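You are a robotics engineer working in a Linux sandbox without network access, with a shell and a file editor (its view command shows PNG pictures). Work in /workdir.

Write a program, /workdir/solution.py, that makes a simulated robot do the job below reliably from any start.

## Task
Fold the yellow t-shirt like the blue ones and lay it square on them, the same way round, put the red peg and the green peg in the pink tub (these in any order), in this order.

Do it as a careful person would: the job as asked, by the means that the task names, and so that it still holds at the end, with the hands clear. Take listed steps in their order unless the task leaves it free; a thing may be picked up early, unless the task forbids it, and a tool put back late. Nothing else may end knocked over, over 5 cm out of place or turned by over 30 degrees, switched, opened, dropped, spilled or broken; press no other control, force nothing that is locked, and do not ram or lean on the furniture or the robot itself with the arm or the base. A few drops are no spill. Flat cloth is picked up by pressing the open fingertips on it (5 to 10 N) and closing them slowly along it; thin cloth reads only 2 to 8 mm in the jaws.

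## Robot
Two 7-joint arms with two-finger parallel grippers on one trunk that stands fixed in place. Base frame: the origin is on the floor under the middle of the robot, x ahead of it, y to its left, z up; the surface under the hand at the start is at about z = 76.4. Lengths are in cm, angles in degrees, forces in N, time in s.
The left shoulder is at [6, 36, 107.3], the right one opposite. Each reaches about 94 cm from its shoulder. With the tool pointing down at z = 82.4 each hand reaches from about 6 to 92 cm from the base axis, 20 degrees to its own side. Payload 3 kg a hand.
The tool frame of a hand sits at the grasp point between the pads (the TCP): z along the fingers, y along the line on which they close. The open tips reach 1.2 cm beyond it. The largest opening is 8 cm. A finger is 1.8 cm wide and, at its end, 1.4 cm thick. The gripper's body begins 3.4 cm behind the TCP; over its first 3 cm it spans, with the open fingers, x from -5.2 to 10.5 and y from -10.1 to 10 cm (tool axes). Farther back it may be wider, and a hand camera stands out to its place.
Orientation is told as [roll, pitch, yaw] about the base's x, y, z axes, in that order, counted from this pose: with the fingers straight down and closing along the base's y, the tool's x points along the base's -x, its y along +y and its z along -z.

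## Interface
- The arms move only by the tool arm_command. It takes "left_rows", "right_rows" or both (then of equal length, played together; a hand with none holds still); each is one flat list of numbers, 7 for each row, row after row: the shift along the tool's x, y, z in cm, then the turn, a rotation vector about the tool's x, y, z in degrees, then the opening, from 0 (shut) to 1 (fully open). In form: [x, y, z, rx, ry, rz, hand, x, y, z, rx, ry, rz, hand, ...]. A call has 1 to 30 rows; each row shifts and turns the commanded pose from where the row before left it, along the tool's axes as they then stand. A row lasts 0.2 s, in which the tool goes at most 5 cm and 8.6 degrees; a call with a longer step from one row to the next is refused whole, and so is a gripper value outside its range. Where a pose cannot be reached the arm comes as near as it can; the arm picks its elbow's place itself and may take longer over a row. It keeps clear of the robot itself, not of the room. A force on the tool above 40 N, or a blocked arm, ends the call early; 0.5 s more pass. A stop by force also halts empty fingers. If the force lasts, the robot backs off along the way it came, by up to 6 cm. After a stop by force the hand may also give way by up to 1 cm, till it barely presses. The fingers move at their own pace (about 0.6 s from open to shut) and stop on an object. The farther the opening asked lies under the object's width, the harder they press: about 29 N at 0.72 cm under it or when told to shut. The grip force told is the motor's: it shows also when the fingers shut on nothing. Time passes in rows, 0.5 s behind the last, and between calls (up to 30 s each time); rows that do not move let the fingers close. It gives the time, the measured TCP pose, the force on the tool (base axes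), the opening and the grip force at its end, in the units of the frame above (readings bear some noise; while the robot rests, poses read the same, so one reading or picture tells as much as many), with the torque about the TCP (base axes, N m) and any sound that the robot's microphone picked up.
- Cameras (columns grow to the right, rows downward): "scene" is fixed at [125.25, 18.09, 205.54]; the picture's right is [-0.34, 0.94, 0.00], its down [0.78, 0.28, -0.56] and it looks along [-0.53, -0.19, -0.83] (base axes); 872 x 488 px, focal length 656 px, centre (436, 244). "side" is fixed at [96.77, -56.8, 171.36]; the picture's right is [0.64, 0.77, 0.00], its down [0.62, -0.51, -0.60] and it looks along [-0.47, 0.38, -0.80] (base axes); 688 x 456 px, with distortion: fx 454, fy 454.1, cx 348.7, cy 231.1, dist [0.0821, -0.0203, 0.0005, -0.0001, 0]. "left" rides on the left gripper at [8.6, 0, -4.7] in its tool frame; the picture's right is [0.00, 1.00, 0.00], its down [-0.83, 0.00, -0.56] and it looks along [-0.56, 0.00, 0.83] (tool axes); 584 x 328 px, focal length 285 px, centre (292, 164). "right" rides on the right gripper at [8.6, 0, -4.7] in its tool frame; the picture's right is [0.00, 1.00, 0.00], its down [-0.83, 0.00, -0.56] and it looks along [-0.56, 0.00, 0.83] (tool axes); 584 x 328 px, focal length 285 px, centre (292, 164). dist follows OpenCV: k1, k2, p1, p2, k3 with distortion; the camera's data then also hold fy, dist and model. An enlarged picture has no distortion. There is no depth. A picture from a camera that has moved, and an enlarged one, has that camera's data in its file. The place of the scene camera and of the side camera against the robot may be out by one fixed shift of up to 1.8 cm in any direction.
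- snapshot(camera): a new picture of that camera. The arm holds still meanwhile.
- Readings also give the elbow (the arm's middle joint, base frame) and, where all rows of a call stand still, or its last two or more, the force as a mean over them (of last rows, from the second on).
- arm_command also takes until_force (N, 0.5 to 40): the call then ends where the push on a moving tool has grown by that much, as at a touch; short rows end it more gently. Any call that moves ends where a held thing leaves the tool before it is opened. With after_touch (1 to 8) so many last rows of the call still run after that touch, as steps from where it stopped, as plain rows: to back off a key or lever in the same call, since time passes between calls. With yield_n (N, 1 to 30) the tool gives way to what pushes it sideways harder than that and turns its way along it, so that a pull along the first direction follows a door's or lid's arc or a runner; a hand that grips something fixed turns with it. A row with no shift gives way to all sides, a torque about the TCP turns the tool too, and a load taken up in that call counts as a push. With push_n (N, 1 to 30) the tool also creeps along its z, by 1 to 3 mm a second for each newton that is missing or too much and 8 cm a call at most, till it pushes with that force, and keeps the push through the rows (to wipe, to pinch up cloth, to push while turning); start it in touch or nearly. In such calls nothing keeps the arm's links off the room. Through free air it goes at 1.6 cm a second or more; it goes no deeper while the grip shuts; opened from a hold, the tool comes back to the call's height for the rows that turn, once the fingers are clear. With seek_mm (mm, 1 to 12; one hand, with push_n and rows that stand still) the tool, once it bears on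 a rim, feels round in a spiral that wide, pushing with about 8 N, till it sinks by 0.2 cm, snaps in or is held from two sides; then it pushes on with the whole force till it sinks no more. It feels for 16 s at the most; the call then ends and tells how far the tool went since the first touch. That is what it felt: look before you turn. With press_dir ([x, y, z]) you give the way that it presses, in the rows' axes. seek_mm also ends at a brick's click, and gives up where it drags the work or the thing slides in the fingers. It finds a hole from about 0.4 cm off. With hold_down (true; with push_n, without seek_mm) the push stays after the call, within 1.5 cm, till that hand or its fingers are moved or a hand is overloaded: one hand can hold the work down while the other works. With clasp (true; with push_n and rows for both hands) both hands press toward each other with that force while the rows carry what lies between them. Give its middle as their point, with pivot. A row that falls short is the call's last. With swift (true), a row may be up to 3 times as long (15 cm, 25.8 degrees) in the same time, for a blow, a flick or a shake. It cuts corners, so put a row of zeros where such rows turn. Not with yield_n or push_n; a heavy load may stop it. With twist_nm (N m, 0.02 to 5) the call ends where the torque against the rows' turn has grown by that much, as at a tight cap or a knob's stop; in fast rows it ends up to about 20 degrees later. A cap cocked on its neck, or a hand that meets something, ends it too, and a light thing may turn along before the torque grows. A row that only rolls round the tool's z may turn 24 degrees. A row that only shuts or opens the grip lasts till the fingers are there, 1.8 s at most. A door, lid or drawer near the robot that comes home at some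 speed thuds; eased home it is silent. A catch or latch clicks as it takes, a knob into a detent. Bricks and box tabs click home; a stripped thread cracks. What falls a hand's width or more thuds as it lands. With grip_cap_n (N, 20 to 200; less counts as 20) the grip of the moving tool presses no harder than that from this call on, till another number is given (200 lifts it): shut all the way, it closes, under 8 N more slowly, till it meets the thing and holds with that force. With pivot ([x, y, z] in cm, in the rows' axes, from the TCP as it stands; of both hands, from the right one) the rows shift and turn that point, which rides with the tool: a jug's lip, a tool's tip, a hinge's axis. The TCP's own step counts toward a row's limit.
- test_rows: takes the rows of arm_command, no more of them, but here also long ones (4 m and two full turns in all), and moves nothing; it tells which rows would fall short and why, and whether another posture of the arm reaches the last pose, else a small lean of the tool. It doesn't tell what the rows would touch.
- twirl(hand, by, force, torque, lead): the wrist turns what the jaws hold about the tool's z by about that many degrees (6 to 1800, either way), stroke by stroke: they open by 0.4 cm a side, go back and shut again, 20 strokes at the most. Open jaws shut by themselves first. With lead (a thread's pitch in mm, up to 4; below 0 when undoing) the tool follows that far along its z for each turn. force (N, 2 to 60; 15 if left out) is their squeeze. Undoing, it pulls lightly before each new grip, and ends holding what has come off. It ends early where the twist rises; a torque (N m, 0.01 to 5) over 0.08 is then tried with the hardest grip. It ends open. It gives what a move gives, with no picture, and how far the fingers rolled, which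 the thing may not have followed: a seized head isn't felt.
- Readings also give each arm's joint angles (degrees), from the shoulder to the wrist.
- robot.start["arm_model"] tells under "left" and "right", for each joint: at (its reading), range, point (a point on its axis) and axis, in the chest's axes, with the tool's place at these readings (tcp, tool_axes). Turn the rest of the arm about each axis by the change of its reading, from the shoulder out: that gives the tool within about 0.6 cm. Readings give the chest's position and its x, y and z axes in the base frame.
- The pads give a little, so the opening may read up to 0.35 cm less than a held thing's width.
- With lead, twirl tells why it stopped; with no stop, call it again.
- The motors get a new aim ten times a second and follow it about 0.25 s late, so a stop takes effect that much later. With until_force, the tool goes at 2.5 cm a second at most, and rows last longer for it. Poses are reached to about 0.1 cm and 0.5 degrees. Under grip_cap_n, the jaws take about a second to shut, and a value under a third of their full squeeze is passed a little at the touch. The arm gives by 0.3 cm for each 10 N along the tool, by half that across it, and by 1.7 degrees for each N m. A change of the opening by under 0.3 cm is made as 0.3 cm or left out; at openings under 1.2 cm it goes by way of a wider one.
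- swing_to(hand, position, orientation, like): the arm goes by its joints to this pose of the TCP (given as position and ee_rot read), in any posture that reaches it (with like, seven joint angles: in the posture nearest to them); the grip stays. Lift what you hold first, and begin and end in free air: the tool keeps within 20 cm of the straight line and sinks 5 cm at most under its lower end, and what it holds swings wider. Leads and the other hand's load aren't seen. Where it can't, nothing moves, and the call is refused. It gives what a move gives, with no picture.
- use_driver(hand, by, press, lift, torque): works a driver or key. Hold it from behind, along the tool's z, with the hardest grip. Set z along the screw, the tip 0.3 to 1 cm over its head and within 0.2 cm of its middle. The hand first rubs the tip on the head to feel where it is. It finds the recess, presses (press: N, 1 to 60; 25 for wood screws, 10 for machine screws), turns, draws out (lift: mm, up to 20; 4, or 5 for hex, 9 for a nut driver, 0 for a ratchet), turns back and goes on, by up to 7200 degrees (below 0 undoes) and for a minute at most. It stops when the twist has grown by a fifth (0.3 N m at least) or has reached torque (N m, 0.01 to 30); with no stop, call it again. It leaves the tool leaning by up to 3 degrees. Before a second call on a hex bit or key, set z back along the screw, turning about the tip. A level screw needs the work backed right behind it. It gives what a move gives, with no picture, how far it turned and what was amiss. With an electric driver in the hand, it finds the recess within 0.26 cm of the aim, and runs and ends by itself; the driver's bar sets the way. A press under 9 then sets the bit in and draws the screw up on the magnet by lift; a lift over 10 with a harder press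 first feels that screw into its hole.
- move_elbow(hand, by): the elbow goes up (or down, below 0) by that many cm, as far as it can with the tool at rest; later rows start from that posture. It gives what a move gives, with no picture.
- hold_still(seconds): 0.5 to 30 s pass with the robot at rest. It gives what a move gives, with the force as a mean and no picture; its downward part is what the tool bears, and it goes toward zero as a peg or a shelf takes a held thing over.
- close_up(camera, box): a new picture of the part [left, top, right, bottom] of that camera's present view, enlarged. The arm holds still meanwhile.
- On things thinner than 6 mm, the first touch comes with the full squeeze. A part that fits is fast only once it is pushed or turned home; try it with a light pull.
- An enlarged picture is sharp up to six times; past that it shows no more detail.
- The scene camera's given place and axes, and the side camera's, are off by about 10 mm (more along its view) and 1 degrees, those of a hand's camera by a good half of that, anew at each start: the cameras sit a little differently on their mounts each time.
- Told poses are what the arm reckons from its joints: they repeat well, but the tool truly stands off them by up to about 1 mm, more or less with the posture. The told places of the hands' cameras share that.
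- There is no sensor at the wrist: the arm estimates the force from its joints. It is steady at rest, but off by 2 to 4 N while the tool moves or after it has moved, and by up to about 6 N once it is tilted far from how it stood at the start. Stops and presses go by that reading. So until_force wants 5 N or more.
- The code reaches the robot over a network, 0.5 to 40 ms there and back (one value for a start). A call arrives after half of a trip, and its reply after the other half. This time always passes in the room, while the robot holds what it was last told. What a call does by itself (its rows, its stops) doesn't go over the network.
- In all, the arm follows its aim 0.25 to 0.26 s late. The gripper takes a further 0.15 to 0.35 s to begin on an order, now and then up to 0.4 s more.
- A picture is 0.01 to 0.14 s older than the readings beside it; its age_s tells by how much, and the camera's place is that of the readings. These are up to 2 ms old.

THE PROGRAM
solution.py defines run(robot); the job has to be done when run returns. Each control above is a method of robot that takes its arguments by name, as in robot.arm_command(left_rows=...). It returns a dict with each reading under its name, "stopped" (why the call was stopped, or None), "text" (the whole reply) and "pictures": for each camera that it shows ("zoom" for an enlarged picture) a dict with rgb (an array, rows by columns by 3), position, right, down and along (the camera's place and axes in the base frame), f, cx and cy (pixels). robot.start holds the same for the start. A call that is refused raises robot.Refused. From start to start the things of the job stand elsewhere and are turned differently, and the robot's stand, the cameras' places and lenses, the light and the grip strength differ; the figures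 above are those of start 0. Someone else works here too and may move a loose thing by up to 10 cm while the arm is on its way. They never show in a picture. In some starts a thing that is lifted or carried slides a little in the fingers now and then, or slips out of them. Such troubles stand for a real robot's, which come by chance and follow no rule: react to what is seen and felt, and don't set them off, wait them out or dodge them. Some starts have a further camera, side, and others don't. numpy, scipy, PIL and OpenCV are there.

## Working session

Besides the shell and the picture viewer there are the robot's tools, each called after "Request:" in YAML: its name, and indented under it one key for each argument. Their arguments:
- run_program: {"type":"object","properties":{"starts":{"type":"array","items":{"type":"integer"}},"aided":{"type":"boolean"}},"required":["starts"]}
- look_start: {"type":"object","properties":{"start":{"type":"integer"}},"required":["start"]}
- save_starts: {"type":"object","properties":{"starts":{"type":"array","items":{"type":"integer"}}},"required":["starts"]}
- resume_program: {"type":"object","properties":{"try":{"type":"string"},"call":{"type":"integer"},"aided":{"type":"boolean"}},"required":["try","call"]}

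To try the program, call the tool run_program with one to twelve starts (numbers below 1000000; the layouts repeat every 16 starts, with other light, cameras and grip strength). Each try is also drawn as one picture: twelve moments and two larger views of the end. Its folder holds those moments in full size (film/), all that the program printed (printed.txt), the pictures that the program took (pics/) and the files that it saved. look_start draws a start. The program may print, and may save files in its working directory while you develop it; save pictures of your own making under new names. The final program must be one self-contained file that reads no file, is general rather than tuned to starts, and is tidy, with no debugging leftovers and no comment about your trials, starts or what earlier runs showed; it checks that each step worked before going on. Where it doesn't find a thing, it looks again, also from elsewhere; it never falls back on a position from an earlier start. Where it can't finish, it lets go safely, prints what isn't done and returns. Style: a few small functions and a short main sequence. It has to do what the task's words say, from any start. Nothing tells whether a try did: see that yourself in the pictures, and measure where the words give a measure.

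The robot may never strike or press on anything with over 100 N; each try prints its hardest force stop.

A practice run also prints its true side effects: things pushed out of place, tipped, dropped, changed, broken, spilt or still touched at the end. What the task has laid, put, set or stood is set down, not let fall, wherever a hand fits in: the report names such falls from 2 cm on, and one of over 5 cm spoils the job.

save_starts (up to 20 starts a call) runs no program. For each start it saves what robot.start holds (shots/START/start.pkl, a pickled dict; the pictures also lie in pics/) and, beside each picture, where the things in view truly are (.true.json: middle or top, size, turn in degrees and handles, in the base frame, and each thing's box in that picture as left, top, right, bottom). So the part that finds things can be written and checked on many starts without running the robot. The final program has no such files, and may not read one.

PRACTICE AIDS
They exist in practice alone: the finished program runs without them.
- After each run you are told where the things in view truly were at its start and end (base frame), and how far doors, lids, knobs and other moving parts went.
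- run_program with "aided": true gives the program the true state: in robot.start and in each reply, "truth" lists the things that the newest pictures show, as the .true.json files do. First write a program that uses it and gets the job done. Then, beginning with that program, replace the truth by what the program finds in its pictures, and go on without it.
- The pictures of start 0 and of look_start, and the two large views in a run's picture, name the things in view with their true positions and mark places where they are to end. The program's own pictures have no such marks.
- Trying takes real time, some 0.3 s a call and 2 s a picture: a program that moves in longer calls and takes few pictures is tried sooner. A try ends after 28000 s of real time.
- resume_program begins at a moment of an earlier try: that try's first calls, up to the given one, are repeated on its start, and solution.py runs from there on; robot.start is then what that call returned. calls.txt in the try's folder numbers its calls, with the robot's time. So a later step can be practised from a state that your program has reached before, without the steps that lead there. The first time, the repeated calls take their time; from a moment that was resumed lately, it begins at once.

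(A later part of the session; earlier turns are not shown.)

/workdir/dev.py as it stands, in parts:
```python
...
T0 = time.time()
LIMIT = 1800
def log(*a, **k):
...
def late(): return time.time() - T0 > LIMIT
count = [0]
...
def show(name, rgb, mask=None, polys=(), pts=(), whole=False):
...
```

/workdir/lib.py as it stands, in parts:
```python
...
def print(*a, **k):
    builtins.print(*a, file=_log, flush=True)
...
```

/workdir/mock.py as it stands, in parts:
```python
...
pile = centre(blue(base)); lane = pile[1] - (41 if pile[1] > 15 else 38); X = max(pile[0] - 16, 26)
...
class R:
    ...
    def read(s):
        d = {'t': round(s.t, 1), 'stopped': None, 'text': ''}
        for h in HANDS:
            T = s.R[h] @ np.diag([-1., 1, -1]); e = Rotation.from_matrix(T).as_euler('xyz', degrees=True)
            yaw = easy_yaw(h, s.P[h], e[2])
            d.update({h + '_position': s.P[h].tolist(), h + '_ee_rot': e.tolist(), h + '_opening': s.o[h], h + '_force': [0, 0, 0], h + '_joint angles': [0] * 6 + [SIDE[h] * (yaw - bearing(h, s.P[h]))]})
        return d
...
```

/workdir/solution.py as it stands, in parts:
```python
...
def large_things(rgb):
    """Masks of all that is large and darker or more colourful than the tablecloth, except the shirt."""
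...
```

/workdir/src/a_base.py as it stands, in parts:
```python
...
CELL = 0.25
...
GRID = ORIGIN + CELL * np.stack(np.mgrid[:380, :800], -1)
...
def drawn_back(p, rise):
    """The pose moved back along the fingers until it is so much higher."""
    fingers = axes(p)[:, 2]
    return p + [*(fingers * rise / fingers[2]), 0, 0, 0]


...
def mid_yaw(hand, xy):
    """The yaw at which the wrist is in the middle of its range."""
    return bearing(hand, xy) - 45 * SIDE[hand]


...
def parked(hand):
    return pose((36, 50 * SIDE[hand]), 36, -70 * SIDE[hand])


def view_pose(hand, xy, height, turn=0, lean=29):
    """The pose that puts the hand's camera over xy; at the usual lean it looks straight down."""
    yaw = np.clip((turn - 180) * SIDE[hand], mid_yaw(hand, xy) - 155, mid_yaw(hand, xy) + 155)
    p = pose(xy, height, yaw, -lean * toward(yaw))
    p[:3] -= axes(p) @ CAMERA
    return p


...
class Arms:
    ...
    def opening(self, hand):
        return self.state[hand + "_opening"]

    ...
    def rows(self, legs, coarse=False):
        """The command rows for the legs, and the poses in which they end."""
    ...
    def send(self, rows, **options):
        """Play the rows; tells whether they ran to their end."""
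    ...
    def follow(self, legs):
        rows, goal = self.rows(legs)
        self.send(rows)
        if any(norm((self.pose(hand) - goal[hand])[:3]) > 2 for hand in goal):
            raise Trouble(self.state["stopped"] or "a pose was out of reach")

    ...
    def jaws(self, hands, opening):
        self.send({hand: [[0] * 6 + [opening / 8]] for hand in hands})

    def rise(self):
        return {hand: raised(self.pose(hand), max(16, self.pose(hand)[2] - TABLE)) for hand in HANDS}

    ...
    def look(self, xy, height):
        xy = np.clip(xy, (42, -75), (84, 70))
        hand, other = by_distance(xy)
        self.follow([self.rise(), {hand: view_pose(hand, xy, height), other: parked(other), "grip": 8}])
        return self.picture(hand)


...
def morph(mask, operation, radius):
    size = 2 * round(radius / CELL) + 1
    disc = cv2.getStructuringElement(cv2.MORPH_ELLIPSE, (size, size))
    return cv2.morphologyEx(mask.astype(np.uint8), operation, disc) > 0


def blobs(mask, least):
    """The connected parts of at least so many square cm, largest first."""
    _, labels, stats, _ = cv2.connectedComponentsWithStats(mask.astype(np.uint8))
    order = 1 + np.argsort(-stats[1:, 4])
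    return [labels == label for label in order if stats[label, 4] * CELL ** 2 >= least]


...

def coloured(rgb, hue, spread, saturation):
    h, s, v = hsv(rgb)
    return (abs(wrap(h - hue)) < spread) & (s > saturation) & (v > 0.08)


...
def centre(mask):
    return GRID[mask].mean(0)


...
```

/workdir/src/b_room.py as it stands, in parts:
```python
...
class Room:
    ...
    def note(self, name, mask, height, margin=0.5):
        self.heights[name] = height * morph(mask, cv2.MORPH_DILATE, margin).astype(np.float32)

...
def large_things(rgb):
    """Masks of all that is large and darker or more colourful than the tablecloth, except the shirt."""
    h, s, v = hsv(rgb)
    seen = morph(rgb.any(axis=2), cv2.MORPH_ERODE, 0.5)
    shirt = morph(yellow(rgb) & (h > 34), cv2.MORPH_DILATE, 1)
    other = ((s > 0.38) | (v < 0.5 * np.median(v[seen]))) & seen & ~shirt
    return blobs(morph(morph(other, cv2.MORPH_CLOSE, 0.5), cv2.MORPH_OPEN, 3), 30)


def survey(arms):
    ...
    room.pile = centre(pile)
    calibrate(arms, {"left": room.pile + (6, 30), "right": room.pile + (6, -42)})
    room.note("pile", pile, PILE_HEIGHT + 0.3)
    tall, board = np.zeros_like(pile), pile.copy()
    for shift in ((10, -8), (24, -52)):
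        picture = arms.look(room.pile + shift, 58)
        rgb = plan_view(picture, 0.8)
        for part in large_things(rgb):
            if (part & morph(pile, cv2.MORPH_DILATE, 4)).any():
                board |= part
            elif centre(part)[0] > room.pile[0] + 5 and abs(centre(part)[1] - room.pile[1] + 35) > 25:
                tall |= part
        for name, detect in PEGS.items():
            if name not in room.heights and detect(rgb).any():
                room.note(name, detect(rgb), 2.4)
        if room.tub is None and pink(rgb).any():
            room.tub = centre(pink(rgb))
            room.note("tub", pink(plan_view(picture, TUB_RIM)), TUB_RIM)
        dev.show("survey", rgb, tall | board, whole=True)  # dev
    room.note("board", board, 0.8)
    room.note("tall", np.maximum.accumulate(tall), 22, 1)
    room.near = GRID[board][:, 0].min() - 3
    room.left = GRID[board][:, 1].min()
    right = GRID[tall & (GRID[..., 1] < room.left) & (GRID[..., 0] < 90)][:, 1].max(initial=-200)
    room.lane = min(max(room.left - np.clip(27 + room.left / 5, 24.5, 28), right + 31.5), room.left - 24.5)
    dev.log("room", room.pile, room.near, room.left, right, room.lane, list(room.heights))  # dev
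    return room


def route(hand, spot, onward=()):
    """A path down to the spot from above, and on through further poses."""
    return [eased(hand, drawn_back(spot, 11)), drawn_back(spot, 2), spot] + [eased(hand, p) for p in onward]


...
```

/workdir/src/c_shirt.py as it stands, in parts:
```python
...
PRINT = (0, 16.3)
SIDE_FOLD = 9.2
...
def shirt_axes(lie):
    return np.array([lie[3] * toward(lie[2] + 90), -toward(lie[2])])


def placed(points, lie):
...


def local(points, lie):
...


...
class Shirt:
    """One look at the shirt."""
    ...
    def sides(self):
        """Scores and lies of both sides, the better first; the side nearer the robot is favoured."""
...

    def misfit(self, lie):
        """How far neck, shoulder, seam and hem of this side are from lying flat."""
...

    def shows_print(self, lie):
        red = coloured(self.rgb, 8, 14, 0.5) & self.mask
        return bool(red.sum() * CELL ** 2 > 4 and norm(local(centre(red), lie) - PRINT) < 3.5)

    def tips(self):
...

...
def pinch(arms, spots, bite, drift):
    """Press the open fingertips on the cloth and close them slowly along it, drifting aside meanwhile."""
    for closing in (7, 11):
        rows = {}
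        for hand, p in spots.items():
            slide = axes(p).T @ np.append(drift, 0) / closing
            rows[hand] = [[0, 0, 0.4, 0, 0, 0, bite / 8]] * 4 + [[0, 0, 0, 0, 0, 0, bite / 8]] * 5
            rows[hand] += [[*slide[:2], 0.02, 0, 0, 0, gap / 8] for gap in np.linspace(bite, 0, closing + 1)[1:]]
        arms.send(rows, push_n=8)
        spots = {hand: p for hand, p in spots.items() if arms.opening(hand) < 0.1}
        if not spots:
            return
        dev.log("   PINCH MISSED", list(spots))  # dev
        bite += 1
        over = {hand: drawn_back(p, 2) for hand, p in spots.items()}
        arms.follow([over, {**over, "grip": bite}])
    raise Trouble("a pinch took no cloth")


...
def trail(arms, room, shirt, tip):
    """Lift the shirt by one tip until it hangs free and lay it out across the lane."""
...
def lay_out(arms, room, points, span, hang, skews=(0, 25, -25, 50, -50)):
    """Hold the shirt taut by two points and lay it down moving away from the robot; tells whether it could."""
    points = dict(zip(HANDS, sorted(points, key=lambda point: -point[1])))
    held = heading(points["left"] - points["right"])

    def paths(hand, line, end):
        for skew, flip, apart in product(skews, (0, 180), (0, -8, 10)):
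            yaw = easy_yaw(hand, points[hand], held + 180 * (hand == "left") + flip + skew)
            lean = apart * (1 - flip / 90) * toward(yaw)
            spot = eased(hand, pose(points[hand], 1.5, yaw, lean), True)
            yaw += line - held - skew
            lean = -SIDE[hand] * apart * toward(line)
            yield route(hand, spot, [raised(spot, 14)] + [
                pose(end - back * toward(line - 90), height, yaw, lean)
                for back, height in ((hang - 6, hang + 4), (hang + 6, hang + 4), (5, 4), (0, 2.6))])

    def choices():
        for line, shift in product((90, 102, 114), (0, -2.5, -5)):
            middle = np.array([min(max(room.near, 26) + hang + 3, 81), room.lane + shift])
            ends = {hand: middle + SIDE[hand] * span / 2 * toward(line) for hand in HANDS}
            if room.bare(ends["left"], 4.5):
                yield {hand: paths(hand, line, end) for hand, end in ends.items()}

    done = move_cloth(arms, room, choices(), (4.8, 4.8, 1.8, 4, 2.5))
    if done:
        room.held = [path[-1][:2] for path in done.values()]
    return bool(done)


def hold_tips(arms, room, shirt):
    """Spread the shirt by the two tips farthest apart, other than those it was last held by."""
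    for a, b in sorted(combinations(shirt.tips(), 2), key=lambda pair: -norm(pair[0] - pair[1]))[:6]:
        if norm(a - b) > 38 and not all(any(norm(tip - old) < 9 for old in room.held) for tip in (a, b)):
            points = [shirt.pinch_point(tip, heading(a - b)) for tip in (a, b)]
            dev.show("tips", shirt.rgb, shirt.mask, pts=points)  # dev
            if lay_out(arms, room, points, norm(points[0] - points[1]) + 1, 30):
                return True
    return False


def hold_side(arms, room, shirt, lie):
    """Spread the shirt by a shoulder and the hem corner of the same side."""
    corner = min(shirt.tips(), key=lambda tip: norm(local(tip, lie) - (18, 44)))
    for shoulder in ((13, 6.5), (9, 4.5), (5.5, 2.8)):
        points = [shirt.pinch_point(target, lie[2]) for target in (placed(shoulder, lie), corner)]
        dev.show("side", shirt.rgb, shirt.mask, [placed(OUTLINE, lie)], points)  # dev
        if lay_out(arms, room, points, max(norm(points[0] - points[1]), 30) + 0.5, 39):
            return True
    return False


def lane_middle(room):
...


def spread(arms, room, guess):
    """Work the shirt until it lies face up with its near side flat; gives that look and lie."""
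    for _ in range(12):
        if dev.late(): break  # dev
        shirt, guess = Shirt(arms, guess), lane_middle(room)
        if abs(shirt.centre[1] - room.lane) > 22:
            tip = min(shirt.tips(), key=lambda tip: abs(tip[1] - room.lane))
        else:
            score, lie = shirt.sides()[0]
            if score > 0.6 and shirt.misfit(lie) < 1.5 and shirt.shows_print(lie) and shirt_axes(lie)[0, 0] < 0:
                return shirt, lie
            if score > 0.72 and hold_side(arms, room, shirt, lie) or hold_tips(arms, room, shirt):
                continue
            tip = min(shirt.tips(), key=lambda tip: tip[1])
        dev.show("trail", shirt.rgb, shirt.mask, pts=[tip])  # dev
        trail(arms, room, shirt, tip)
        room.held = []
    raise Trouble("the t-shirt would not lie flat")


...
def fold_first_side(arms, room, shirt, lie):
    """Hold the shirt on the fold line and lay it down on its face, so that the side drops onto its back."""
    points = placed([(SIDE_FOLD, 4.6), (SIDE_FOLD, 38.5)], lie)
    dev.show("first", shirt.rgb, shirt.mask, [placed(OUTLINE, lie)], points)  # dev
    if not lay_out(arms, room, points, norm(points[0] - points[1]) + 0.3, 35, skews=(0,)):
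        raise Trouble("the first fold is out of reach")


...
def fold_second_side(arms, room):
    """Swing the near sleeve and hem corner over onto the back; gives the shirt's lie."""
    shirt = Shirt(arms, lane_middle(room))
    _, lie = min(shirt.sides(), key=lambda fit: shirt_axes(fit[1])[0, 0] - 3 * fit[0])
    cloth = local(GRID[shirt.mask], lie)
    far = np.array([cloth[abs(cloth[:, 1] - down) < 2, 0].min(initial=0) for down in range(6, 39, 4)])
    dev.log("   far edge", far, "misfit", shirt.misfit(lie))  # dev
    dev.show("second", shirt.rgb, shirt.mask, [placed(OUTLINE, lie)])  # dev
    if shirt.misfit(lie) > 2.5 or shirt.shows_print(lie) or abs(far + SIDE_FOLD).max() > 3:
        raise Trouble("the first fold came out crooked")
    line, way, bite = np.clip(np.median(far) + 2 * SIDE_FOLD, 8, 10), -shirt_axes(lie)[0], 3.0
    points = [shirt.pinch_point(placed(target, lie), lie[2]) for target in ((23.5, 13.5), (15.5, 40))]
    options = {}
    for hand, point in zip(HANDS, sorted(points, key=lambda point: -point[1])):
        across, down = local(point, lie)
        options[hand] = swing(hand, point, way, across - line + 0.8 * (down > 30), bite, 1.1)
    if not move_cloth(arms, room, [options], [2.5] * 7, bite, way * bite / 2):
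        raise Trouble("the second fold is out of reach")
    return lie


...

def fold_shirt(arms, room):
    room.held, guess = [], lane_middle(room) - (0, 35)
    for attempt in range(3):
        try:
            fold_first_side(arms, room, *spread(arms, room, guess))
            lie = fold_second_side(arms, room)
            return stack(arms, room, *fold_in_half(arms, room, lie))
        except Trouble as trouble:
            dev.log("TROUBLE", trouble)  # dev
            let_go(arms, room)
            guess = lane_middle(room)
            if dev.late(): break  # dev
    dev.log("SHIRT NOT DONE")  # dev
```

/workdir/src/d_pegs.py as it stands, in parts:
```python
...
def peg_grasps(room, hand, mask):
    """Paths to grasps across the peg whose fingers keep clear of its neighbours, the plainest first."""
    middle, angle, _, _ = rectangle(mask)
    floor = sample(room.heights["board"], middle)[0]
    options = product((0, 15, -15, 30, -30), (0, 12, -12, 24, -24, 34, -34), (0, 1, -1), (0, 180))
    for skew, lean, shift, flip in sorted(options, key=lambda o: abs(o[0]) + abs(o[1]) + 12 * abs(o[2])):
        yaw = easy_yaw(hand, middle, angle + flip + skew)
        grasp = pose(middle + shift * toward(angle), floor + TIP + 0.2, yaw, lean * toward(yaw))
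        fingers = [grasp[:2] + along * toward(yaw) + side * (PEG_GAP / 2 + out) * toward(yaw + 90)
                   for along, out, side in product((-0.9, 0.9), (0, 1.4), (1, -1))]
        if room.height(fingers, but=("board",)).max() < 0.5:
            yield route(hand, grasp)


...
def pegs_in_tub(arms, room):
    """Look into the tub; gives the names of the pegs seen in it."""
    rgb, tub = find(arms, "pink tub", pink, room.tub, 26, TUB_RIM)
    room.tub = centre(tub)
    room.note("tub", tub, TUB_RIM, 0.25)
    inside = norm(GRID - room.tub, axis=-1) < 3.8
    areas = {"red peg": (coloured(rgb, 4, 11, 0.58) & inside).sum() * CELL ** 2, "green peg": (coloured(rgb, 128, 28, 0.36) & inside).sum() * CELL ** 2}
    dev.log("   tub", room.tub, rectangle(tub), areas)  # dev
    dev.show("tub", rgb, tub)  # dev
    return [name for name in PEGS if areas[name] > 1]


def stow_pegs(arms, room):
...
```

```bash
cd /workdir && python3 - <<'E'
import re
def sub(f, a, b):
    s=open(f).read(); assert s.count(a)==1,(f,a,s.count(a)); open(f,'w').write(s.replace(a,b))
A,B,C,D=['src/'+n for n in('a_base.py','b_room.py','c_shirt.py','d_pegs.py')]
sub(A,"mid_yaw(hand, xy) - 155, mid_yaw(hand, xy) + 155)","mid_yaw(hand, xy) - 135, mid_yaw(hand, xy) + 135)")
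sub(A,"""        self.follow([self.rise(), {hand: view_pose(hand, xy, height), other: parked(other), "grip": 8}])
        return""","""        self.send(self.rows([self.rise(), {hand: view_pose(hand, xy, height), other: parked(other), "grip": 8}])[0])
        return""")
sub(B,"""(v < 0.5 * np.median(v[seen]))) & seen & ~shirt
    return blobs(morph(morph(other, cv2.MORPH_CLOSE, 0.5), cv2.MORPH_OPEN, 3), 30)""","""(v < 0.5 * np.median(v[seen]))) & seen & ~shirt
    return blobs(morph(morph(other, cv2.MORPH_CLOSE, 0.5), cv2.MORPH_OPEN, 2.5), 30)""")
sub(B,"""            if (part & morph(pile, cv2.MORPH_DILATE, 4)).any():
                board |= part
            elif centre(part)[0] > room.pile[0] + 5 and abs(centre(part)[1] - room.pile[1] + 35) > 25:
                tall |= part
""","""            ahead, aside = centre(part) - room.pile
            if -5 < ahead < 30 and abs(aside) < 15:
                board |= part
            elif ahead > 5 and aside < -60:
                tall |= (GRID[..., 0] > GRID[part][:, 0].min()) & (GRID[..., 1] < GRID[part][:, 1].max())
""")
sub(B,"""    room.note("board", board, 0.8)
    room.note("tall", np.maximum.accumulate(tall), 22, 1)
""","""    room.note("board", convex(board), 0.8)
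    room.note("tall", tall, 22, 1.5)
""")
sub(B,"""    right = GRID[tall & (GRID[..., 1] < room.left) & (GRID[..., 0] < 90)][:, 1].max(initial=-200)""","""    right = GRID[tall][:, 1].max(initial=-200)""")
sub(A,"""def coloured(""","""def convex(mask):
    hull = cv2.convexHull(cv2.findNonZero(mask.astype(np.uint8)))
    return cv2.fillConvexPoly(np.zeros(mask.shape, np.uint8), hull, 1) > 0


def coloured(""")
sub(B,"""def route(hand, spot, onward=()):""","""def route(hand, spot, onward=(), hover=1):""")
sub(B,"drawn_back(spot, 2), spot]","drawn_back(spot, hover), spot]")
sub(D,"yield route(hand, grasp)","yield route(hand, grasp, hover=2)")
sub(D,"""    areas = {"red peg": (coloured(rgb, 4, 11, 0.58) & inside).sum() * CELL ** 2, "green peg": (coloured(rgb, 128, 28, 0.36) & inside).sum() * CELL ** 2}
""","""    masks = {"red peg": coloured(rgb, 4, 11, 0.55), "green peg": rgb[..., 1] > rgb[..., 0]}
    areas = {name: (mask & inside).sum() * CELL ** 2 for name, mask in masks.items()}
""")
sub(C,"""            rows[hand] = [[0, 0, 0.4, 0, 0, 0, bite / 8]] * 4 + [[0, 0, 0, 0, 0, 0, bite / 8]] * 5
""","""            rows[hand] = [[0, 0, 0, 0, 0, 0, bite / 8]] * 10
""")
sub(C,"""        arms.send(rows, push_n=8)
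        spots = {hand: p for hand, p in spots.items() if arms.opening(hand) < 0.1}
""","""        if not arms.send(rows, push_n=8):
            arms.jaws(spots, 0)
        spots = {hand: p for hand, p in spots.items() if not 0.1 <= arms.opening(hand) < 2.5}
""")
sub(C,"over = {hand: drawn_back(p, 2) for hand","over = {hand: drawn_back(p, 1.5) for hand")
sub(C,"red.sum() * CELL ** 2 > 4 and norm(local(centre(red), lie) - PRINT) < 3.5","red.sum() * CELL ** 2 > 2 and norm(local(centre(red), lie) - PRINT) < 6")
sub(C,"""                for back, height in ((hang - 6, hang + 4), (hang + 6, hang + 4), (5, 4), (0, 2.6))])

    def choices():
        for line, shift in product((90, 102, 114), (0, -2.5, -5)):
            middle = np.array([min(max(room.near, 26) + hang + 3, 81), room.lane + shift])
""","""                for back, height in ((hang - 3, hang + 3), (hang + 12, hang + 2), (hang - 4, hang - 7), (3, 4), (0, 2.6))])

    def choices():
        for ahead, line, shift in product((9, 5), (90, 102, 78, 114, 66), (0, -2.5, -5)):
            middle = np.array([min(max(room.near, 26) + hang + ahead, 72 + ahead), room.lane + shift])
""")
sub(C,"(4.8, 4.8, 1.8, 4, 2.5))","(4.8, 4.8, 2.2, 2.5, 3.5, 2))")
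sub(C,'''def hold_tips(arms, room, shirt):
    """Spread the shirt by the two tips farthest apart, other than those it was last held by."""''','''def hold_tips(arms, room, shirt, least):
    """Spread the shirt by the two tips farthest apart, other than those it was last held by."""''')
sub(C,"if norm(a - b) > 38 and","if norm(a - b) > least and")
sub(C,"max(norm(points[0] - points[1]), 30) + 0.5, 39)","max(norm(points[0] - points[1]), 30) + 0.5, 25.5 + shoulder[0])")
sub(C,"((13, 6.5), (9, 4.5), (5.5, 2.8))","((12, 5.5), (9, 4.2), (5.5, 2.8))")
sub(C,"""    for _ in range(12):
        if dev.late(): break  # dev
        shirt, guess = Shirt(arms, guess), lane_middle(room)
        if abs(shirt.centre[1] - room.lane) > 22:
            tip = min(shirt.tips(), key=lambda tip: abs(tip[1] - room.lane))
        else:
            score, lie = shirt.sides()[0]
            if score > 0.6 and shirt.misfit(lie) < 1.5 and shirt.shows_print(lie) and shirt_axes(lie)[0, 0] < 0:
                return shirt, lie
            if score > 0.72 and hold_side(arms, room, shirt, lie) or hold_tips(arms, room, shirt):
                continue
            tip = min(shirt.tips(), key=lambda tip: tip[1])
        dev.show("trail", shirt.rgb, shirt.mask, pts=[tip])  # dev
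        trail(arms, room, shirt, tip)
        room.held = []
""","""    trails = 0
    for _ in range(14):
        if dev.late(): break  # dev
        shirt, guess = Shirt(arms, guess), lane_middle(room)
        if abs(shirt.centre[1] - room.lane) > 22:
            tip = min(shirt.tips(), key=lambda tip: abs(tip[1] - room.lane))
        else:
            score, lie = shirt.sides()[0]
            if score > 0.6 and shirt.misfit(lie) < 2.6 and shirt.shows_print(lie) and shirt_axes(lie)[0, 0] < 0:
                return shirt, lie
            if score > 0.72 and hold_side(arms, room, shirt, lie) or hold_tips(arms, room, shirt, 44 if trails < 2 else 36):
                trails = 0
                continue
            tip = max(shirt.tips(), key=lambda tip: -tip[1] if trails else norm(tip - shirt.centre))
        dev.show("trail", shirt.rgb, shirt.mask, pts=[tip])  # dev
        trail(arms, room, shirt, tip)
        room.held, trails = [], trails + 1
""")
sub(C,"placed([(SIDE_FOLD, 4.6), (SIDE_FOLD, 38.5)], lie)","placed([(SIDE_FOLD, 4.2), (SIDE_FOLD, 39)], lie)")
sub(C,"if shirt.misfit(lie) > 2.5 or","if shirt.misfit(lie) > 3 or")
sub(D,"""    fold_shirt(arms, room)
    stow_pegs(arms, room)
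""","""    fold_shirt(arms, room)
    if dev.late(): return  # dev
    stow_pegs(arms, room)
""")
E
sed -i 's/^LIMIT = 1800/LIMIT = 2400/' dev.py; python3 build.py && cat mock.py | head -70 && python3 mock.py 0; tail -30 /tmp/mock/log.txt | cut -c1-200
```

```text
935 lines
import sys, os, json, glob, shutil
sys.path.insert(0, '/workdir'); shutil.rmtree('/tmp/mock', ignore_errors=True); os.makedirs('/tmp/mock'); os.chdir('/tmp/mock')
from solution import *
import solution as S
def load(f):
    j = json.load(open(f[:-4] + '.json')); j = {k: (np.array(v) if isinstance(v, list) else v) for k, v in j.items()}
    j['rgb'] = cv2.imread(f)[:, :, ::-1].copy(); return j
K = sys.argv[1]
base = plan_view(load(glob.glob(f'/workdir/runs/005_start{K}/pics/003_right.png')[0]), 0.5)
seen = morph(base.any(axis=2), cv2.MORPH_ERODE, 4); heap = yellow(base); base[~seen] = np.median(base[seen], 0)
empty = base.copy(); empty[morph(heap, cv2.MORPH_DILATE, 1)] = np.median(base[seen], 0)
pile = centre(blue(base)); lane = pile[1] - (41 if pile[1] > 15 else 38); X = max(pile[0] - 16, 26)
def draw(poly, lie, pr=False):
    im = empty.copy(); cell = lambda p: np.round((p - ORIGIN) / CELL).astype(np.int32)[..., ::-1]
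    cv2.fillPoly(im, [cell(placed(poly, lie))], (150, 110, 30))
    if pr: cv2.circle(im, tuple(int(v) for v in cell(placed(PRINT, lie))), 11, (150, 45, 25), 4)
    return im
half = lambda u: np.column_stack([np.maximum(RIM[:, 0], -u), RIM[:, 1]])
strip = np.column_stack([np.clip(RIM[:, 0], -9.2, 9.2), RIM[:, 1]]); packet = np.column_stack([strip[:, 0], np.minimum(strip[:, 1], 22)])
diag = np.array([(-25.3, 11.4), (-14.1, 4.6), (-5.2, 0), (0, 1.7), (5.2, 0), (14.1, 4.6), (25.3, 11.4), (20.8, 19.8), (16.6, 18.7), (15.5, 41)])
STATES = [base, draw([(-25, 0), (-10, 8), (25, 0), (0, -9)], np.array([X + 13, lane - 1, 0, 1])),
          draw(diag, np.array([X + 10, lane + 12, 144, 1])), draw(half(13), np.array([X + 28.5, lane + 21, 90, 1])), draw(half(13), np.array([X + 28.5, lane + 21, 90, 1]), True),
          draw(half(9.2), np.array([X + 28.5, lane + 21, 90, 1])), draw(strip, np.array([X + 28.5, lane + 21, 90, 1])), draw(packet, np.array([X + 28.5, lane + 21, 90, 1])),
          draw(packet, np.array([pile[0] + 11, pile[1], 0, 1]), True)]
class R:
    class Refused(Exception): pass
    def __init__(s):
        s.P = {'left': np.array([67.75, 13.92, 109.03]), 'right': np.array([50.8, -33.92, 109.67])}; s.R = {h: np.diag([-1., 1, -1]) for h in HANDS}
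        s.o = {h: 8. for h in HANDS}; s.t = 0; s.k = 0; s.start = s.read()
    def read(s):
        d = {'t': round(s.t, 1), 'stopped': None, 'text': ''}
        for h in HANDS:
            T = s.R[h] @ np.diag([-1., 1, -1]); e = Rotation.from_matrix(T).as_euler('xyz', degrees=True)
            yaw = easy_yaw(h, s.P[h], e[2])
            d.update({h + '_position': s.P[h].tolist(), h + '_ee_rot': e.tolist(), h + '_opening': s.o[h], h + '_force': [0, 0, 0], h + '_joint angles': [0] * 6 + [SIDE[h] * (yaw - bearing(h, s.P[h]))]})
        return d
    def arm_command(s, **kw):
        released = False
        for h in HANDS:
            rows = np.reshape(kw.get(h + '_rows', []), (-1, 7)); assert len(rows) <= 30
            for r in rows:
                assert norm(r[:3]) <= 5 and norm(r[3:6]) <= 8.6 and 0 <= r[6] <= 1, r
                s.P[h] = s.P[h] + s.R[h] @ r[:3]; s.R[h] = s.R[h] @ Rotation.from_rotvec(r[3:6], degrees=True).as_matrix()
                released |= s.o[h] < .6 and r[6] > .2; s.o[h] = max(r[6] * 8, .4 if s.k < 8 else 1.4)
                s.P[h][2] = max(s.P[h][2], 77.7)
        s.k += released; s.t += .5 + .2 * max(len(kw.get(h + '_rows', [])) for h in HANDS) / 7
        return s.read()
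    def test_rows(s, **kw):
        for v in kw.values(): assert len(v) <= 210, len(v) / 7
        return {'text': 'ok'}
    def snapshot(s, camera):
        R = s.R[camera]; p = {'position': s.P[camera] + R @ CAMERA, 'right': R @ [0, 1, 0], 'down': R @ unit([-.83, 0, -.56]), 'along': R @ unit([-.56, 0, .83]), 'f': 285, 'cx': 292, 'cy': 164}
        uv = np.stack(np.mgrid[:328, :584][::-1], -1).reshape(-1, 2) + .5
        c = ((on_table(p, uv)[:, :2] - ORIGIN) / CELL).reshape(328, 584, 2).astype(np.float32)
        p['rgb'] = cv2.remap(STATES[min(s.k, 8)], c[..., 1], c[..., 0], cv2.INTER_LINEAR, borderMode=cv2.BORDER_REPLICATE)
        return {**s.read(), 'pictures': {camera: p}}
try: run(R())
except Trouble as e: print('Trouble', e)
#3 t=9.0 real 0 l15: [ 55.6  56.7 128.1] [   0.   29. -157.] F0 o8.0 r15: [ 55.2 -13.2 128.1] [  0.  29. 180.] F0 o8.0  
#4 snapshot {'camera': 'left'}
#5 snapshot {'camera': 'right'}
#6 t=10.7 real 0 l6: [ 55.2  56.6 100. ] [   0.   30. -157.] F0 o8.0 r6: [ 55.1 -11.3 100. ] [ -0.  30. 160.] F0 o8.0  
#7 snapshot {'camera': 'left'}
#8 snapshot {'camera': 'right'}
#9 t=12.8 real 0 l8: [61.7 62.4 97.1] [   0.    4. -110.] F0 o8.0 r8: [ 61.7 -16.9  97.1] [ -0.   4. 110.] F0 o8.0  
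#10 snapshot {'camera': 'left'}
#11 snapshot {'camera': 'right'}
#12 t=15.1 real 0 l9: [ 64.   54.4 100. ] [  0.  30. -50.] F0 o8.0 r9: [ 64.   -8.9 100. ] [-0. 30. 50.] F0 o8.0  
#13 snapshot {'camera': 'left'}
#14 snapshot {'camera': 'right'}
calib [-0.66, -0.54, -0.21, -0.62, 0.39, 0.51] 7 0.26449733443409396
calib [0.01, -0.0, 0.01, -0.01, -0.02, 0.03] 282 0.07462393903477249
#15 t=19.6 real 2 l20: [ 59.2  20.8 126.1] [ -0.  29. 180.] F0 o8.0 r20: [ 36.  -50.  112.4] [ 0.  0. 70.] F0 o8.0  
#16 snapshot {'camera': 'left'}
   [d01_survey]
#17 t=23.3 real 2 l16: [ 36.   50.  112.4] [  0.  -0. -70.] F0 o8.0 r16: [ 73.2 -23.2 126.1] [   0.   29. -180.] F0 o8.0  
#18 snapshot {'camera': 'right'}
   [d02_survey]
room [54.4 28.8] 40.25 15.0 -40.5 -9.5 ['pile', 'red peg', 'green peg', 'tub', 'board', 'tall']
#19 t=25.2 real 2 l7: [ 36.   50.  112.4] [  0.  -0. -70.] F0 o8.0 r7: [ 56.1 -43.7 126.1] [ -0.  29. 171.] F0 o8.0  
#20 snapshot {'camera': 'right'}
   [d03_trail]
   plan (0,) [('r', [52.0, -49.0, 79.0, -76.0, 0.0, 0.0], [53.0, 5.0, 80.0, 90.0, 0.0, 0.0])]
#22 t=31.7 real 3 l30: [ 36.   50.  112.4] [  0.  -0. -70.] F0 o3.4 r30: [ 51.9 -48.7  93.7] [  2.  -2. -53.] F0 o3.4  
#23 t=33.4 real 3 l6: [ 36.   50.  112.4] [  0.  -0. -70.] F0 o3.4 r6: [ 51.5 -49.3  80.4] [  0.  -0. -76.] F0 o3.4  
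#24 t=37.3 real 3 r17: [ 51.5 -49.3  80.3] [  0.  -0. -76.] F0 o0.4 {'push_n': 8} 
#25 t=43.8 real 3 r30: [ 53.2 -41.4 123.2] [-0.  0. 90.] F0 o0.4  
#26 t=47.1 real 3 r14: [53.3  5.  79.9] [-0.  0. 90.] F0 o0.4  Traceback (most recent call last):
  File "/workdir/mock.py", line 57, in <module>
    try: run(R())
         ~~~^^^^^
  File "/workdir/solution.py", line 932, in run
    fold_shirt(arms, room)
    ~~~~~~~~~~^^^^^^^^^^^^
  File "/workdir/solution.py", line 814, in fold_shirt
    fold_first_side(arms, room, *spread(arms, room, guess))
                                 ~~~~~~^^^^^^^^^^^^^^^^^^^
  File "/workdir/solution.py", line 712, in spread
    trail(arms, room, shirt, tip)
    ~~~~~^^^^^^^^^^^^^^^^^^^^^^^^
  File "/workdir/solution.py", line 636, in trail
    if not move_cloth(arms, room, ({hand: paths(hand)} for hand in ("right", "left")), (4.8, 4.8, 4.8)):
           ~~~~~~~~~~^^^^^^^^^^^^^^^^^^^^^^^^^^^^^^^^^^^^^^^^^^^^^^^^^^^^^^^^^^^^^^^^^^^^^^^^^^^^^^^^^^
  File "/workdir/solution.py", line 619, in move_cloth
    dev.scene(arms)  # dev
    ~~~~~~~~~^^^^^^
  File "/workdir/dev.py", line 28, in scene
    def scene(arms): arms.robot.snapshot(camera='scene')
                     ~~~~~~~~~~~~~~~~~~~^^^^^^^^^^^^^^^^
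  File "/workdir/dev.py", line 36, in call
    r = getattr(s.r, name)(**kw); s.n += 1
  File "/workdir/mock.py", line 52, in snapshot
    R = s.R[camera]; p = {'position': s.P[camera] + R @ CAMERA, 'right': R @ [0, 1, 0], 'down': R @ unit([-.83, 0, -.56]), 'along': R @ unit([-.56, 0, .83]), 'f': 285, 'cx': 292, 'cy': 164}
        ~~~^^^^^^^^
KeyError: 'scene'
```

```bash
cd /workdir && sed -i "s/    def snapshot(s, camera):/    def snapshot(s, camera):\n        if camera == 'scene': return s.read()/" mock.py && for k in 0 7 12 5; do python3 mock.py $k; grep -E "plan|TROUBLE|room" /tmp/mock/log.txt | cut -c1-220 | head -12; done; python3 - <<'E'
import os; os.chdir('/tmp/mock'); import sys; sys.path.insert(0,'/workdir')
from solution import *
import glob,re
for k in (0,1,2,3,4,5,6,7,10,12,13,14):
    pile=np.array(re.search(r'room \[\s*(\S+)\s+(\S+)\]',open(f'/workdir/runs/013_start{k}/log.txt').read()).groups(),float)
    out=[]
    for f in sorted(glob.glob(f'/workdir/runs/013_start{k}/p*_survey.png')):
        for part in large_things(cv2.imread(f)[:,:,::-1].copy()):
            a,b=centre(part)-pile; kind='B' if -5<a<30 and abs(b)<15 else 'T' if a>5 and b<-60 else '-'
            if kind!='-': out.append((kind,*(GRID[part].min(0)-pile).round().astype(int).tolist(),*(GRID[part].max(0)-pile).round().astype(int).tolist()))
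    print(k,out)
E
```

```text
Trouble a peg would not go into the tub
room [54.4 28.8] 40.25 15.0 -40.5 -9.5 ['pile', 'red peg', 'green peg', 'tub', 'board', 'tall']
   plan (0,) [('r', [52.0, -49.0, 79.0, -76.0, 0.0, 0.0], [53.0, 5.0, 80.0, 90.0, 0.0, 0.0])]
   plan (0, 0) [('l', [52.0, 11.0, 78.0, -91.0, 0.0, 8.0], [79.0, 12.0, 79.0, -90.0, 2.0, 7.0]), ('r', [51.0, -31.0, 78.0, 89.0, 0.0, 0.0], [79.0, -31.0, 79.0, 90.0, 0.0, 0.0])]
   plan (0, 0) [('l', [46.0, -12.0, 78.0, -39.0, 0.0, -0.0], [81.0, 7.0, 79.0, -90.0, 9.0, -4.0]), ('r', [71.0, -32.0, 78.0, 141.0, 0.0, 0.0], [81.0, -26.0, 79.0, 90.0, 0.0, 0.0])]
   plan (0, 0) [('l', [56.0, 4.0, 78.0, -92.0, -0.0, -0.0], [81.0, 7.0, 79.0, -90.0, 9.0, -4.0]), ('r', [54.0, -29.0, 78.0, 88.0, 0.0, 0.0], [81.0, -26.0, 79.0, 90.0, 0.0, 0.0])]
   plan (0, 0) [('l', [58.0, 6.0, 78.0, -90.0, 0.0, -0.0], [81.0, 8.0, 79.0, -90.0, 7.0, -3.0]), ('r', [58.0, -29.0, 78.0, 90.0, 0.0, 0.0], [81.0, -27.0, 79.0, 90.0, 0.0, 0.0])]
   plan (0, 0) [('l', [45.0, -2.0, 78.0, -90.0, 0.0, -0.0], [69.0, -2.0, 79.0, -90.0, -13.0, -3.0]), ('r', [54.0, -29.0, 78.0, 90.0, 0.0, 0.0], [61.0, -29.0, 79.0, 90.0, -18.0, -0.0])]
   plan (0,) [('r', [67.0, -28.0, 78.0, 180.0, 0.0, 0.0], [67.0, 2.0, 80.0, 180.0, 0.0, -18.0])]
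   plan (0,) [('l', [67.0, -10.0, 79.0, -180.0, 0.0, 0.0], [45.0, 28.0, 84.0, -81.0, 18.0, 3.0])]
   plan (0,) [('l', [76.0, 28.0, 79.0, -0.0, 0.0, -0.0], [76.0, 28.0, 79.0, -0.0, 0.0, -0.0])]
   plan (0,) [('l', [75.0, 38.0, 84.0, -70.0, 0.0, 0.0], [75.0, 38.0, 79.0, -70.0, 0.0, 0.0])]
   plan (0,) [('l', [76.0, 28.0, 79.0, -0.0, 0.0, -0.0], [76.0, 28.0, 79.0, -0.0, 0.0, -0.0])]
Trouble a peg would not go into the tub
room [37.8  2.3] 23.0 -12.5 -69.5 -37.0 ['pile', 'red peg', 'tub', 'board', 'tall']
   plan (0,) [('r', [37.0, -77.0, 79.0, -82.0, 0.0, 0.0], [39.0, -22.0, 80.0, 90.0, 0.0, 0.0])]
   no plan [0, 4] [["('l', 2, 10, 51, -0.4, [39.0, -13.0])", "('l', 2, 10, 54, 0.4, [39.0, -13.0])", "('l', 1, 10, 48, -1.3, [39.0, -13.0])"]]
   no plan [0, 4] [["('l', 2, 10, 51, -0.4, [39.0, -13.0])", "('l', 2, 10, 54, 0.4, [39.0, -13.0])", "('l', 1, 10, 48, -1.3, [39.0, -13.0])"]]
   no plan [0, 0] [["('l', 2, 10, 51, -0.4, [39.0, -13.0])", "('l', 2, 10, 54, 0.4, [39.0, -13.0])", "('l', 1, 10, 48, -1.3, [39.0, -13.0])"], ["('r', 7, 71, 54, -14.6, [62.0, -64.0])", "('r', 7, 71, 53, -14.0, [62.0, -6
   no plan [0, 0] [["('l', 2, 10, 51, -0.4, [39.0, -13.0])", "('l', 2, 10, 54, 0.4, [39.0, -13.0])", "('l', 1, 10, 48, -1.3, [39.0, -13.0])"], ["('r', 7, 80, 57, -14.6, [67.0, -61.0])", "('r', 7, 80, 56, -13.6, [67.0, -6
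   no plan [0, 0] [["('l', 2, 10, 51, -0.4, [39.0, -13.0])", "('l', 2, 10, 54, 0.4, [39.0, -13.0])", "('l', 1, 10, 48, -1.3, [39.0, -13.0])"], ["('r', 7, 82, 58, -14.6, [67.0, -64.0])", "('r', 7, 82, 57, -14.2, [67.0, -6
   no plan [0, 4] [["('l', 2, 10, 51, -0.4, [39.0, -13.0])", "('l', 2, 10, 54, 0.4, [39.0, -13.0])", "('l', 1, 10, 48, -1.3, [39.0, -13.0])"]]
   no plan [0, 4] [["('l', 2, 10, 51, -0.4, [39.0, -13.0])", "('l', 2, 10, 54, 0.4, [39.0, -13.0])", "('l', 1, 10, 48, -1.3, [39.0, -13.0])"]]
   no plan [0, 0] [["('l', 2, 10, 51, -0.4, [39.0, -13.0])", "('l', 2, 10, 54, 0.4, [39.0, -13.0])", "('l', 1, 10, 48, -1.3, [39.0, -13.0])"], ["('r', 7, 60, 50, -14.6, [58.0, -63.0])", "('r', 7, 60, 49, -14.0, [58.0, -6
   no plan [0, 0] [["('l', 2, 10, 51, -0.4, [39.0, -13.0])", "('l', 2, 10, 54, 0.4, [39.0, -13.0])", "('l', 1, 10, 48, -1.3, [39.0, -13.0])"], ["('r', 7, 90, 61, -14.6, [71.0, -61.0])", "('r', 7, 90, 59, -14.0, [71.0, -6
   no plan [0, 0] [["('l', 2, 10, 51, -0.4, [39.0, -13.0])", "('l', 2, 10, 54, 0.4, [39.0, -13.0])", "('l', 1, 10, 48, -1.3, [39.0, -13.0])"], ["('r', 7, 92, 62, -14.6, [71.0, -63.0])", "('r', 7, 92, 60, -14.4, [71.0, -6
Trouble a peg would not go into the tub
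room [60.1 27.9] 46.25 15.0 -44.75 -13.0 ['pile', 'red peg', 'green peg', 'tub', 'board', 'tall']
   plan (0,) [('r', [51.0, -42.0, 79.0, -72.0, 0.0, 0.0], [59.0, 5.0, 80.0, 90.0, 0.0, 0.0])]
   plan (0, 0) [('l', [58.0, 9.0, 78.0, -91.0, -0.0, -0.0], [81.0, 9.0, 79.0, -90.0, 8.0, -3.0]), ('r', [58.0, -33.0, 78.0, -91.0, 0.0, 0.0], [81.0, -35.0, 79.0, -90.0, 0.0, 0.0])]
   plan (0, 0) [('l', [52.0, -13.0, 78.0, -38.0, 0.0, -0.0], [81.0, 3.0, 79.0, -90.0, 15.0, -6.0]), ('r', [77.0, -33.0, 78.0, 142.0, 0.0, 0.0], [81.0, -29.0, 79.0, 90.0, 0.0, 0.0])]
   plan (0, 0) [('l', [62.0, 3.0, 78.0, -92.0, -0.0, -0.0], [81.0, 4.0, 79.0, -90.0, 13.0, -5.0]), ('r', [60.0, -30.0, 78.0, 88.0, 0.0, 0.0], [81.0, -30.0, 79.0, 90.0, 0.0, 0.0])]
   plan (0, 0) [('l', [64.0, 4.0, 78.0, -90.0, 0.0, -0.0], [81.0, 5.0, 79.0, -90.0, 13.0, -5.0]), ('r', [64.0, -30.0, 78.0, 90.0, -0.0, 0.0], [81.0, -31.0, 79.0, 90.0, 0.0, 0.0])]
   plan (0, 0) [('l', [52.0, -4.0, 78.0, -90.0, 0.0, -0.0], [75.0, -4.0, 79.0, -90.0, 1.0, -11.0]), ('r', [60.0, -30.0, 78.0, 90.0, -0.0, 0.0], [67.0, -30.0, 79.0, 90.0, -18.0, -0.0])]
   plan (0,) [('r', [73.0, -30.0, 78.0, 180.0, 0.0, 0.0], [73.0, 1.0, 80.0, 180.0, 7.0, -14.0])]
   plan (0,) [('l', [73.0, -11.0, 79.0, -180.0, 18.0, 0.0], [51.0, 26.0, 84.0, -88.0, 18.0, 1.0])]
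   plan (0,) [('l', [83.0, 25.0, 79.0, 0.0, 0.0, 0.0], [83.0, 25.0, 79.0, 0.0, 0.0, 0.0])]
   plan (0,) [('l', [84.0, 35.0, 84.0, -70.0, 1.0, -4.0], [84.0, 35.0, 79.0, -70.0, 1.0, -4.0])]
   plan (0,) [('l', [83.0, 25.0, 79.0, 0.0, 0.0, 0.0], [83.0, 25.0, 79.0, 0.0, 0.0, 0.0])]
Trouble a peg would not go into the tub
room [40.2 41. ] 25.25 26.5 -33.75 -1.5 ['pile', 'red peg', 'tub', 'board', 'tall']
   plan (0,) [('r', [38.0, -32.0, 79.0, -86.0, 0.0, 0.0], [39.0, 16.0, 80.0, 90.0, 0.0, 0.0])]
   plan (0, 0) [('l', [39.0, 22.0, 78.0, -91.0, 0.0, 8.0], [65.0, 20.0, 79.0, -90.0, 0.0, 8.0]), ('r', [38.0, -20.0, 78.0, -78.0, 0.0, 0.0], [65.0, -23.0, 79.0, -90.0, 0.0, 0.0])]
   plan (0, 0) [('l', [34.0, -0.0, 78.0, -39.0, 0.0, 0.0], [72.0, 15.0, 79.0, -90.0, 0.0, 0.0]), ('r', [58.0, -20.0, 78.0, 141.0, 0.0, 0.0], [72.0, -18.0, 79.0, 90.0, 0.0, 0.0])]
   plan (0, 0) [('l', [43.0, 16.0, 78.0, -92.0, 0.0, 0.0], [72.0, 16.0, 79.0, -90.0, 0.0, 0.0]), ('r', [42.0, -18.0, 78.0, 88.0, 0.0, 0.0], [72.0, -19.0, 79.0, 90.0, 0.0, 0.0])]
   plan (0, 0) [('l', [46.0, 17.0, 78.0, -90.0, 0.0, 0.0], [70.0, 16.0, 79.0, -90.0, 0.0, 0.0]), ('r', [45.0, -18.0, 78.0, 90.0, 0.0, 0.0], [70.0, -19.0, 79.0, 90.0, 0.0, 0.0])]
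   plan (0, 0) [('l', [33.0, 8.0, 78.0, -90.0, 0.0, 0.0], [56.0, 8.0, 79.0, -90.0, -18.0, 0.0]), ('r', [42.0, -18.0, 78.0, 90.0, 0.0, 0.0], [48.0, -18.0, 79.0, 90.0, -18.0, 0.0])]
   plan (0,) [('l', [54.0, -17.0, 78.0, -0.0, 0.0, -0.0], [54.0, 14.0, 80.0, -0.0, -0.0, -18.0])]
   plan (0,) [('l', [54.0, 2.0, 79.0, -180.0, 0.0, 0.0], [31.0, 41.0, 84.0, -90.0, -11.0, -6.0])]
   plan (0,) [('l', [64.0, 33.0, 79.0, -90.0, 0.0, -0.0], [64.0, 33.0, 79.0, -90.0, 0.0, -0.0])]
   plan (0,) [('l', [62.0, 47.0, 84.0, -70.0, 0.0, 0.0], [62.0, 47.0, 79.0, -70.0, 0.0, 0.0])]
   plan (0,) [('l', [64.0, 33.0, 79.0, -90.0, 0.0, -0.0], [64.0, 33.0, 79.0, -90.0, 0.0, -0.0])]
0 [('B', -13, -12, 28, 15), ('T', 10, -111, 50, -75), ('B', -14, -11, 13, 9), ('B', 12, -9, 28, 7)]
1 [('B', -12, -13, 29, 16), ('T', 11, -112, 50, -75), ('B', -8, -12, 29, 6), ('T', 15, -86, 23, -76)]
2 [('B', -11, -14, 28, 11), ('T', 10, -111, 50, -74), ('B', -7, -13, 14, 7), ('B', 15, -15, 28, 5)]
3 [('B', -12, -12, 28, 11), ('T', 11, -112, 50, -74), ('B', -12, -12, 12, 9), ('B', 18, -3, 28, 6), ('B', 22, -12, 28, -6)]
4 [('B', -12, -12, 27, 11), ('T', 10, -111, 49, -74), ('B', -1, -13, 27, 6)]
5 [('B', -12, -12, 27, 12), ('T', 11, -111, 50, -74), ('B', -10, -12, 27, 8)]
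6 [('B', -12, -13, 28, 11), ('T', 9, -112, 49, -75), ('B', -11, -13, 29, 11)]
7 [('B', -12, -13, 27, 11), ('T', 11, -110, 48, -74), ('B', -5, -13, 27, 9)]
10 [('B', -12, -12, 28, 13), ('T', 11, -110, 50, -73), ('B', -13, -12, 27, 10)]
12 [('B', -11, -11, 28, 13), ('T', 10, -111, 46, -72), ('B', 3, -11, 28, 5)]
13 [('B', -12, -13, 28, 11), ('T', 10, -110, 49, -74), ('B', -3, -14, 28, 7)]
14 [('B', -13, -12, 27, 11), ('T', 10, -109, 49, -73), ('B', -1, -13, 27, 7)]
```

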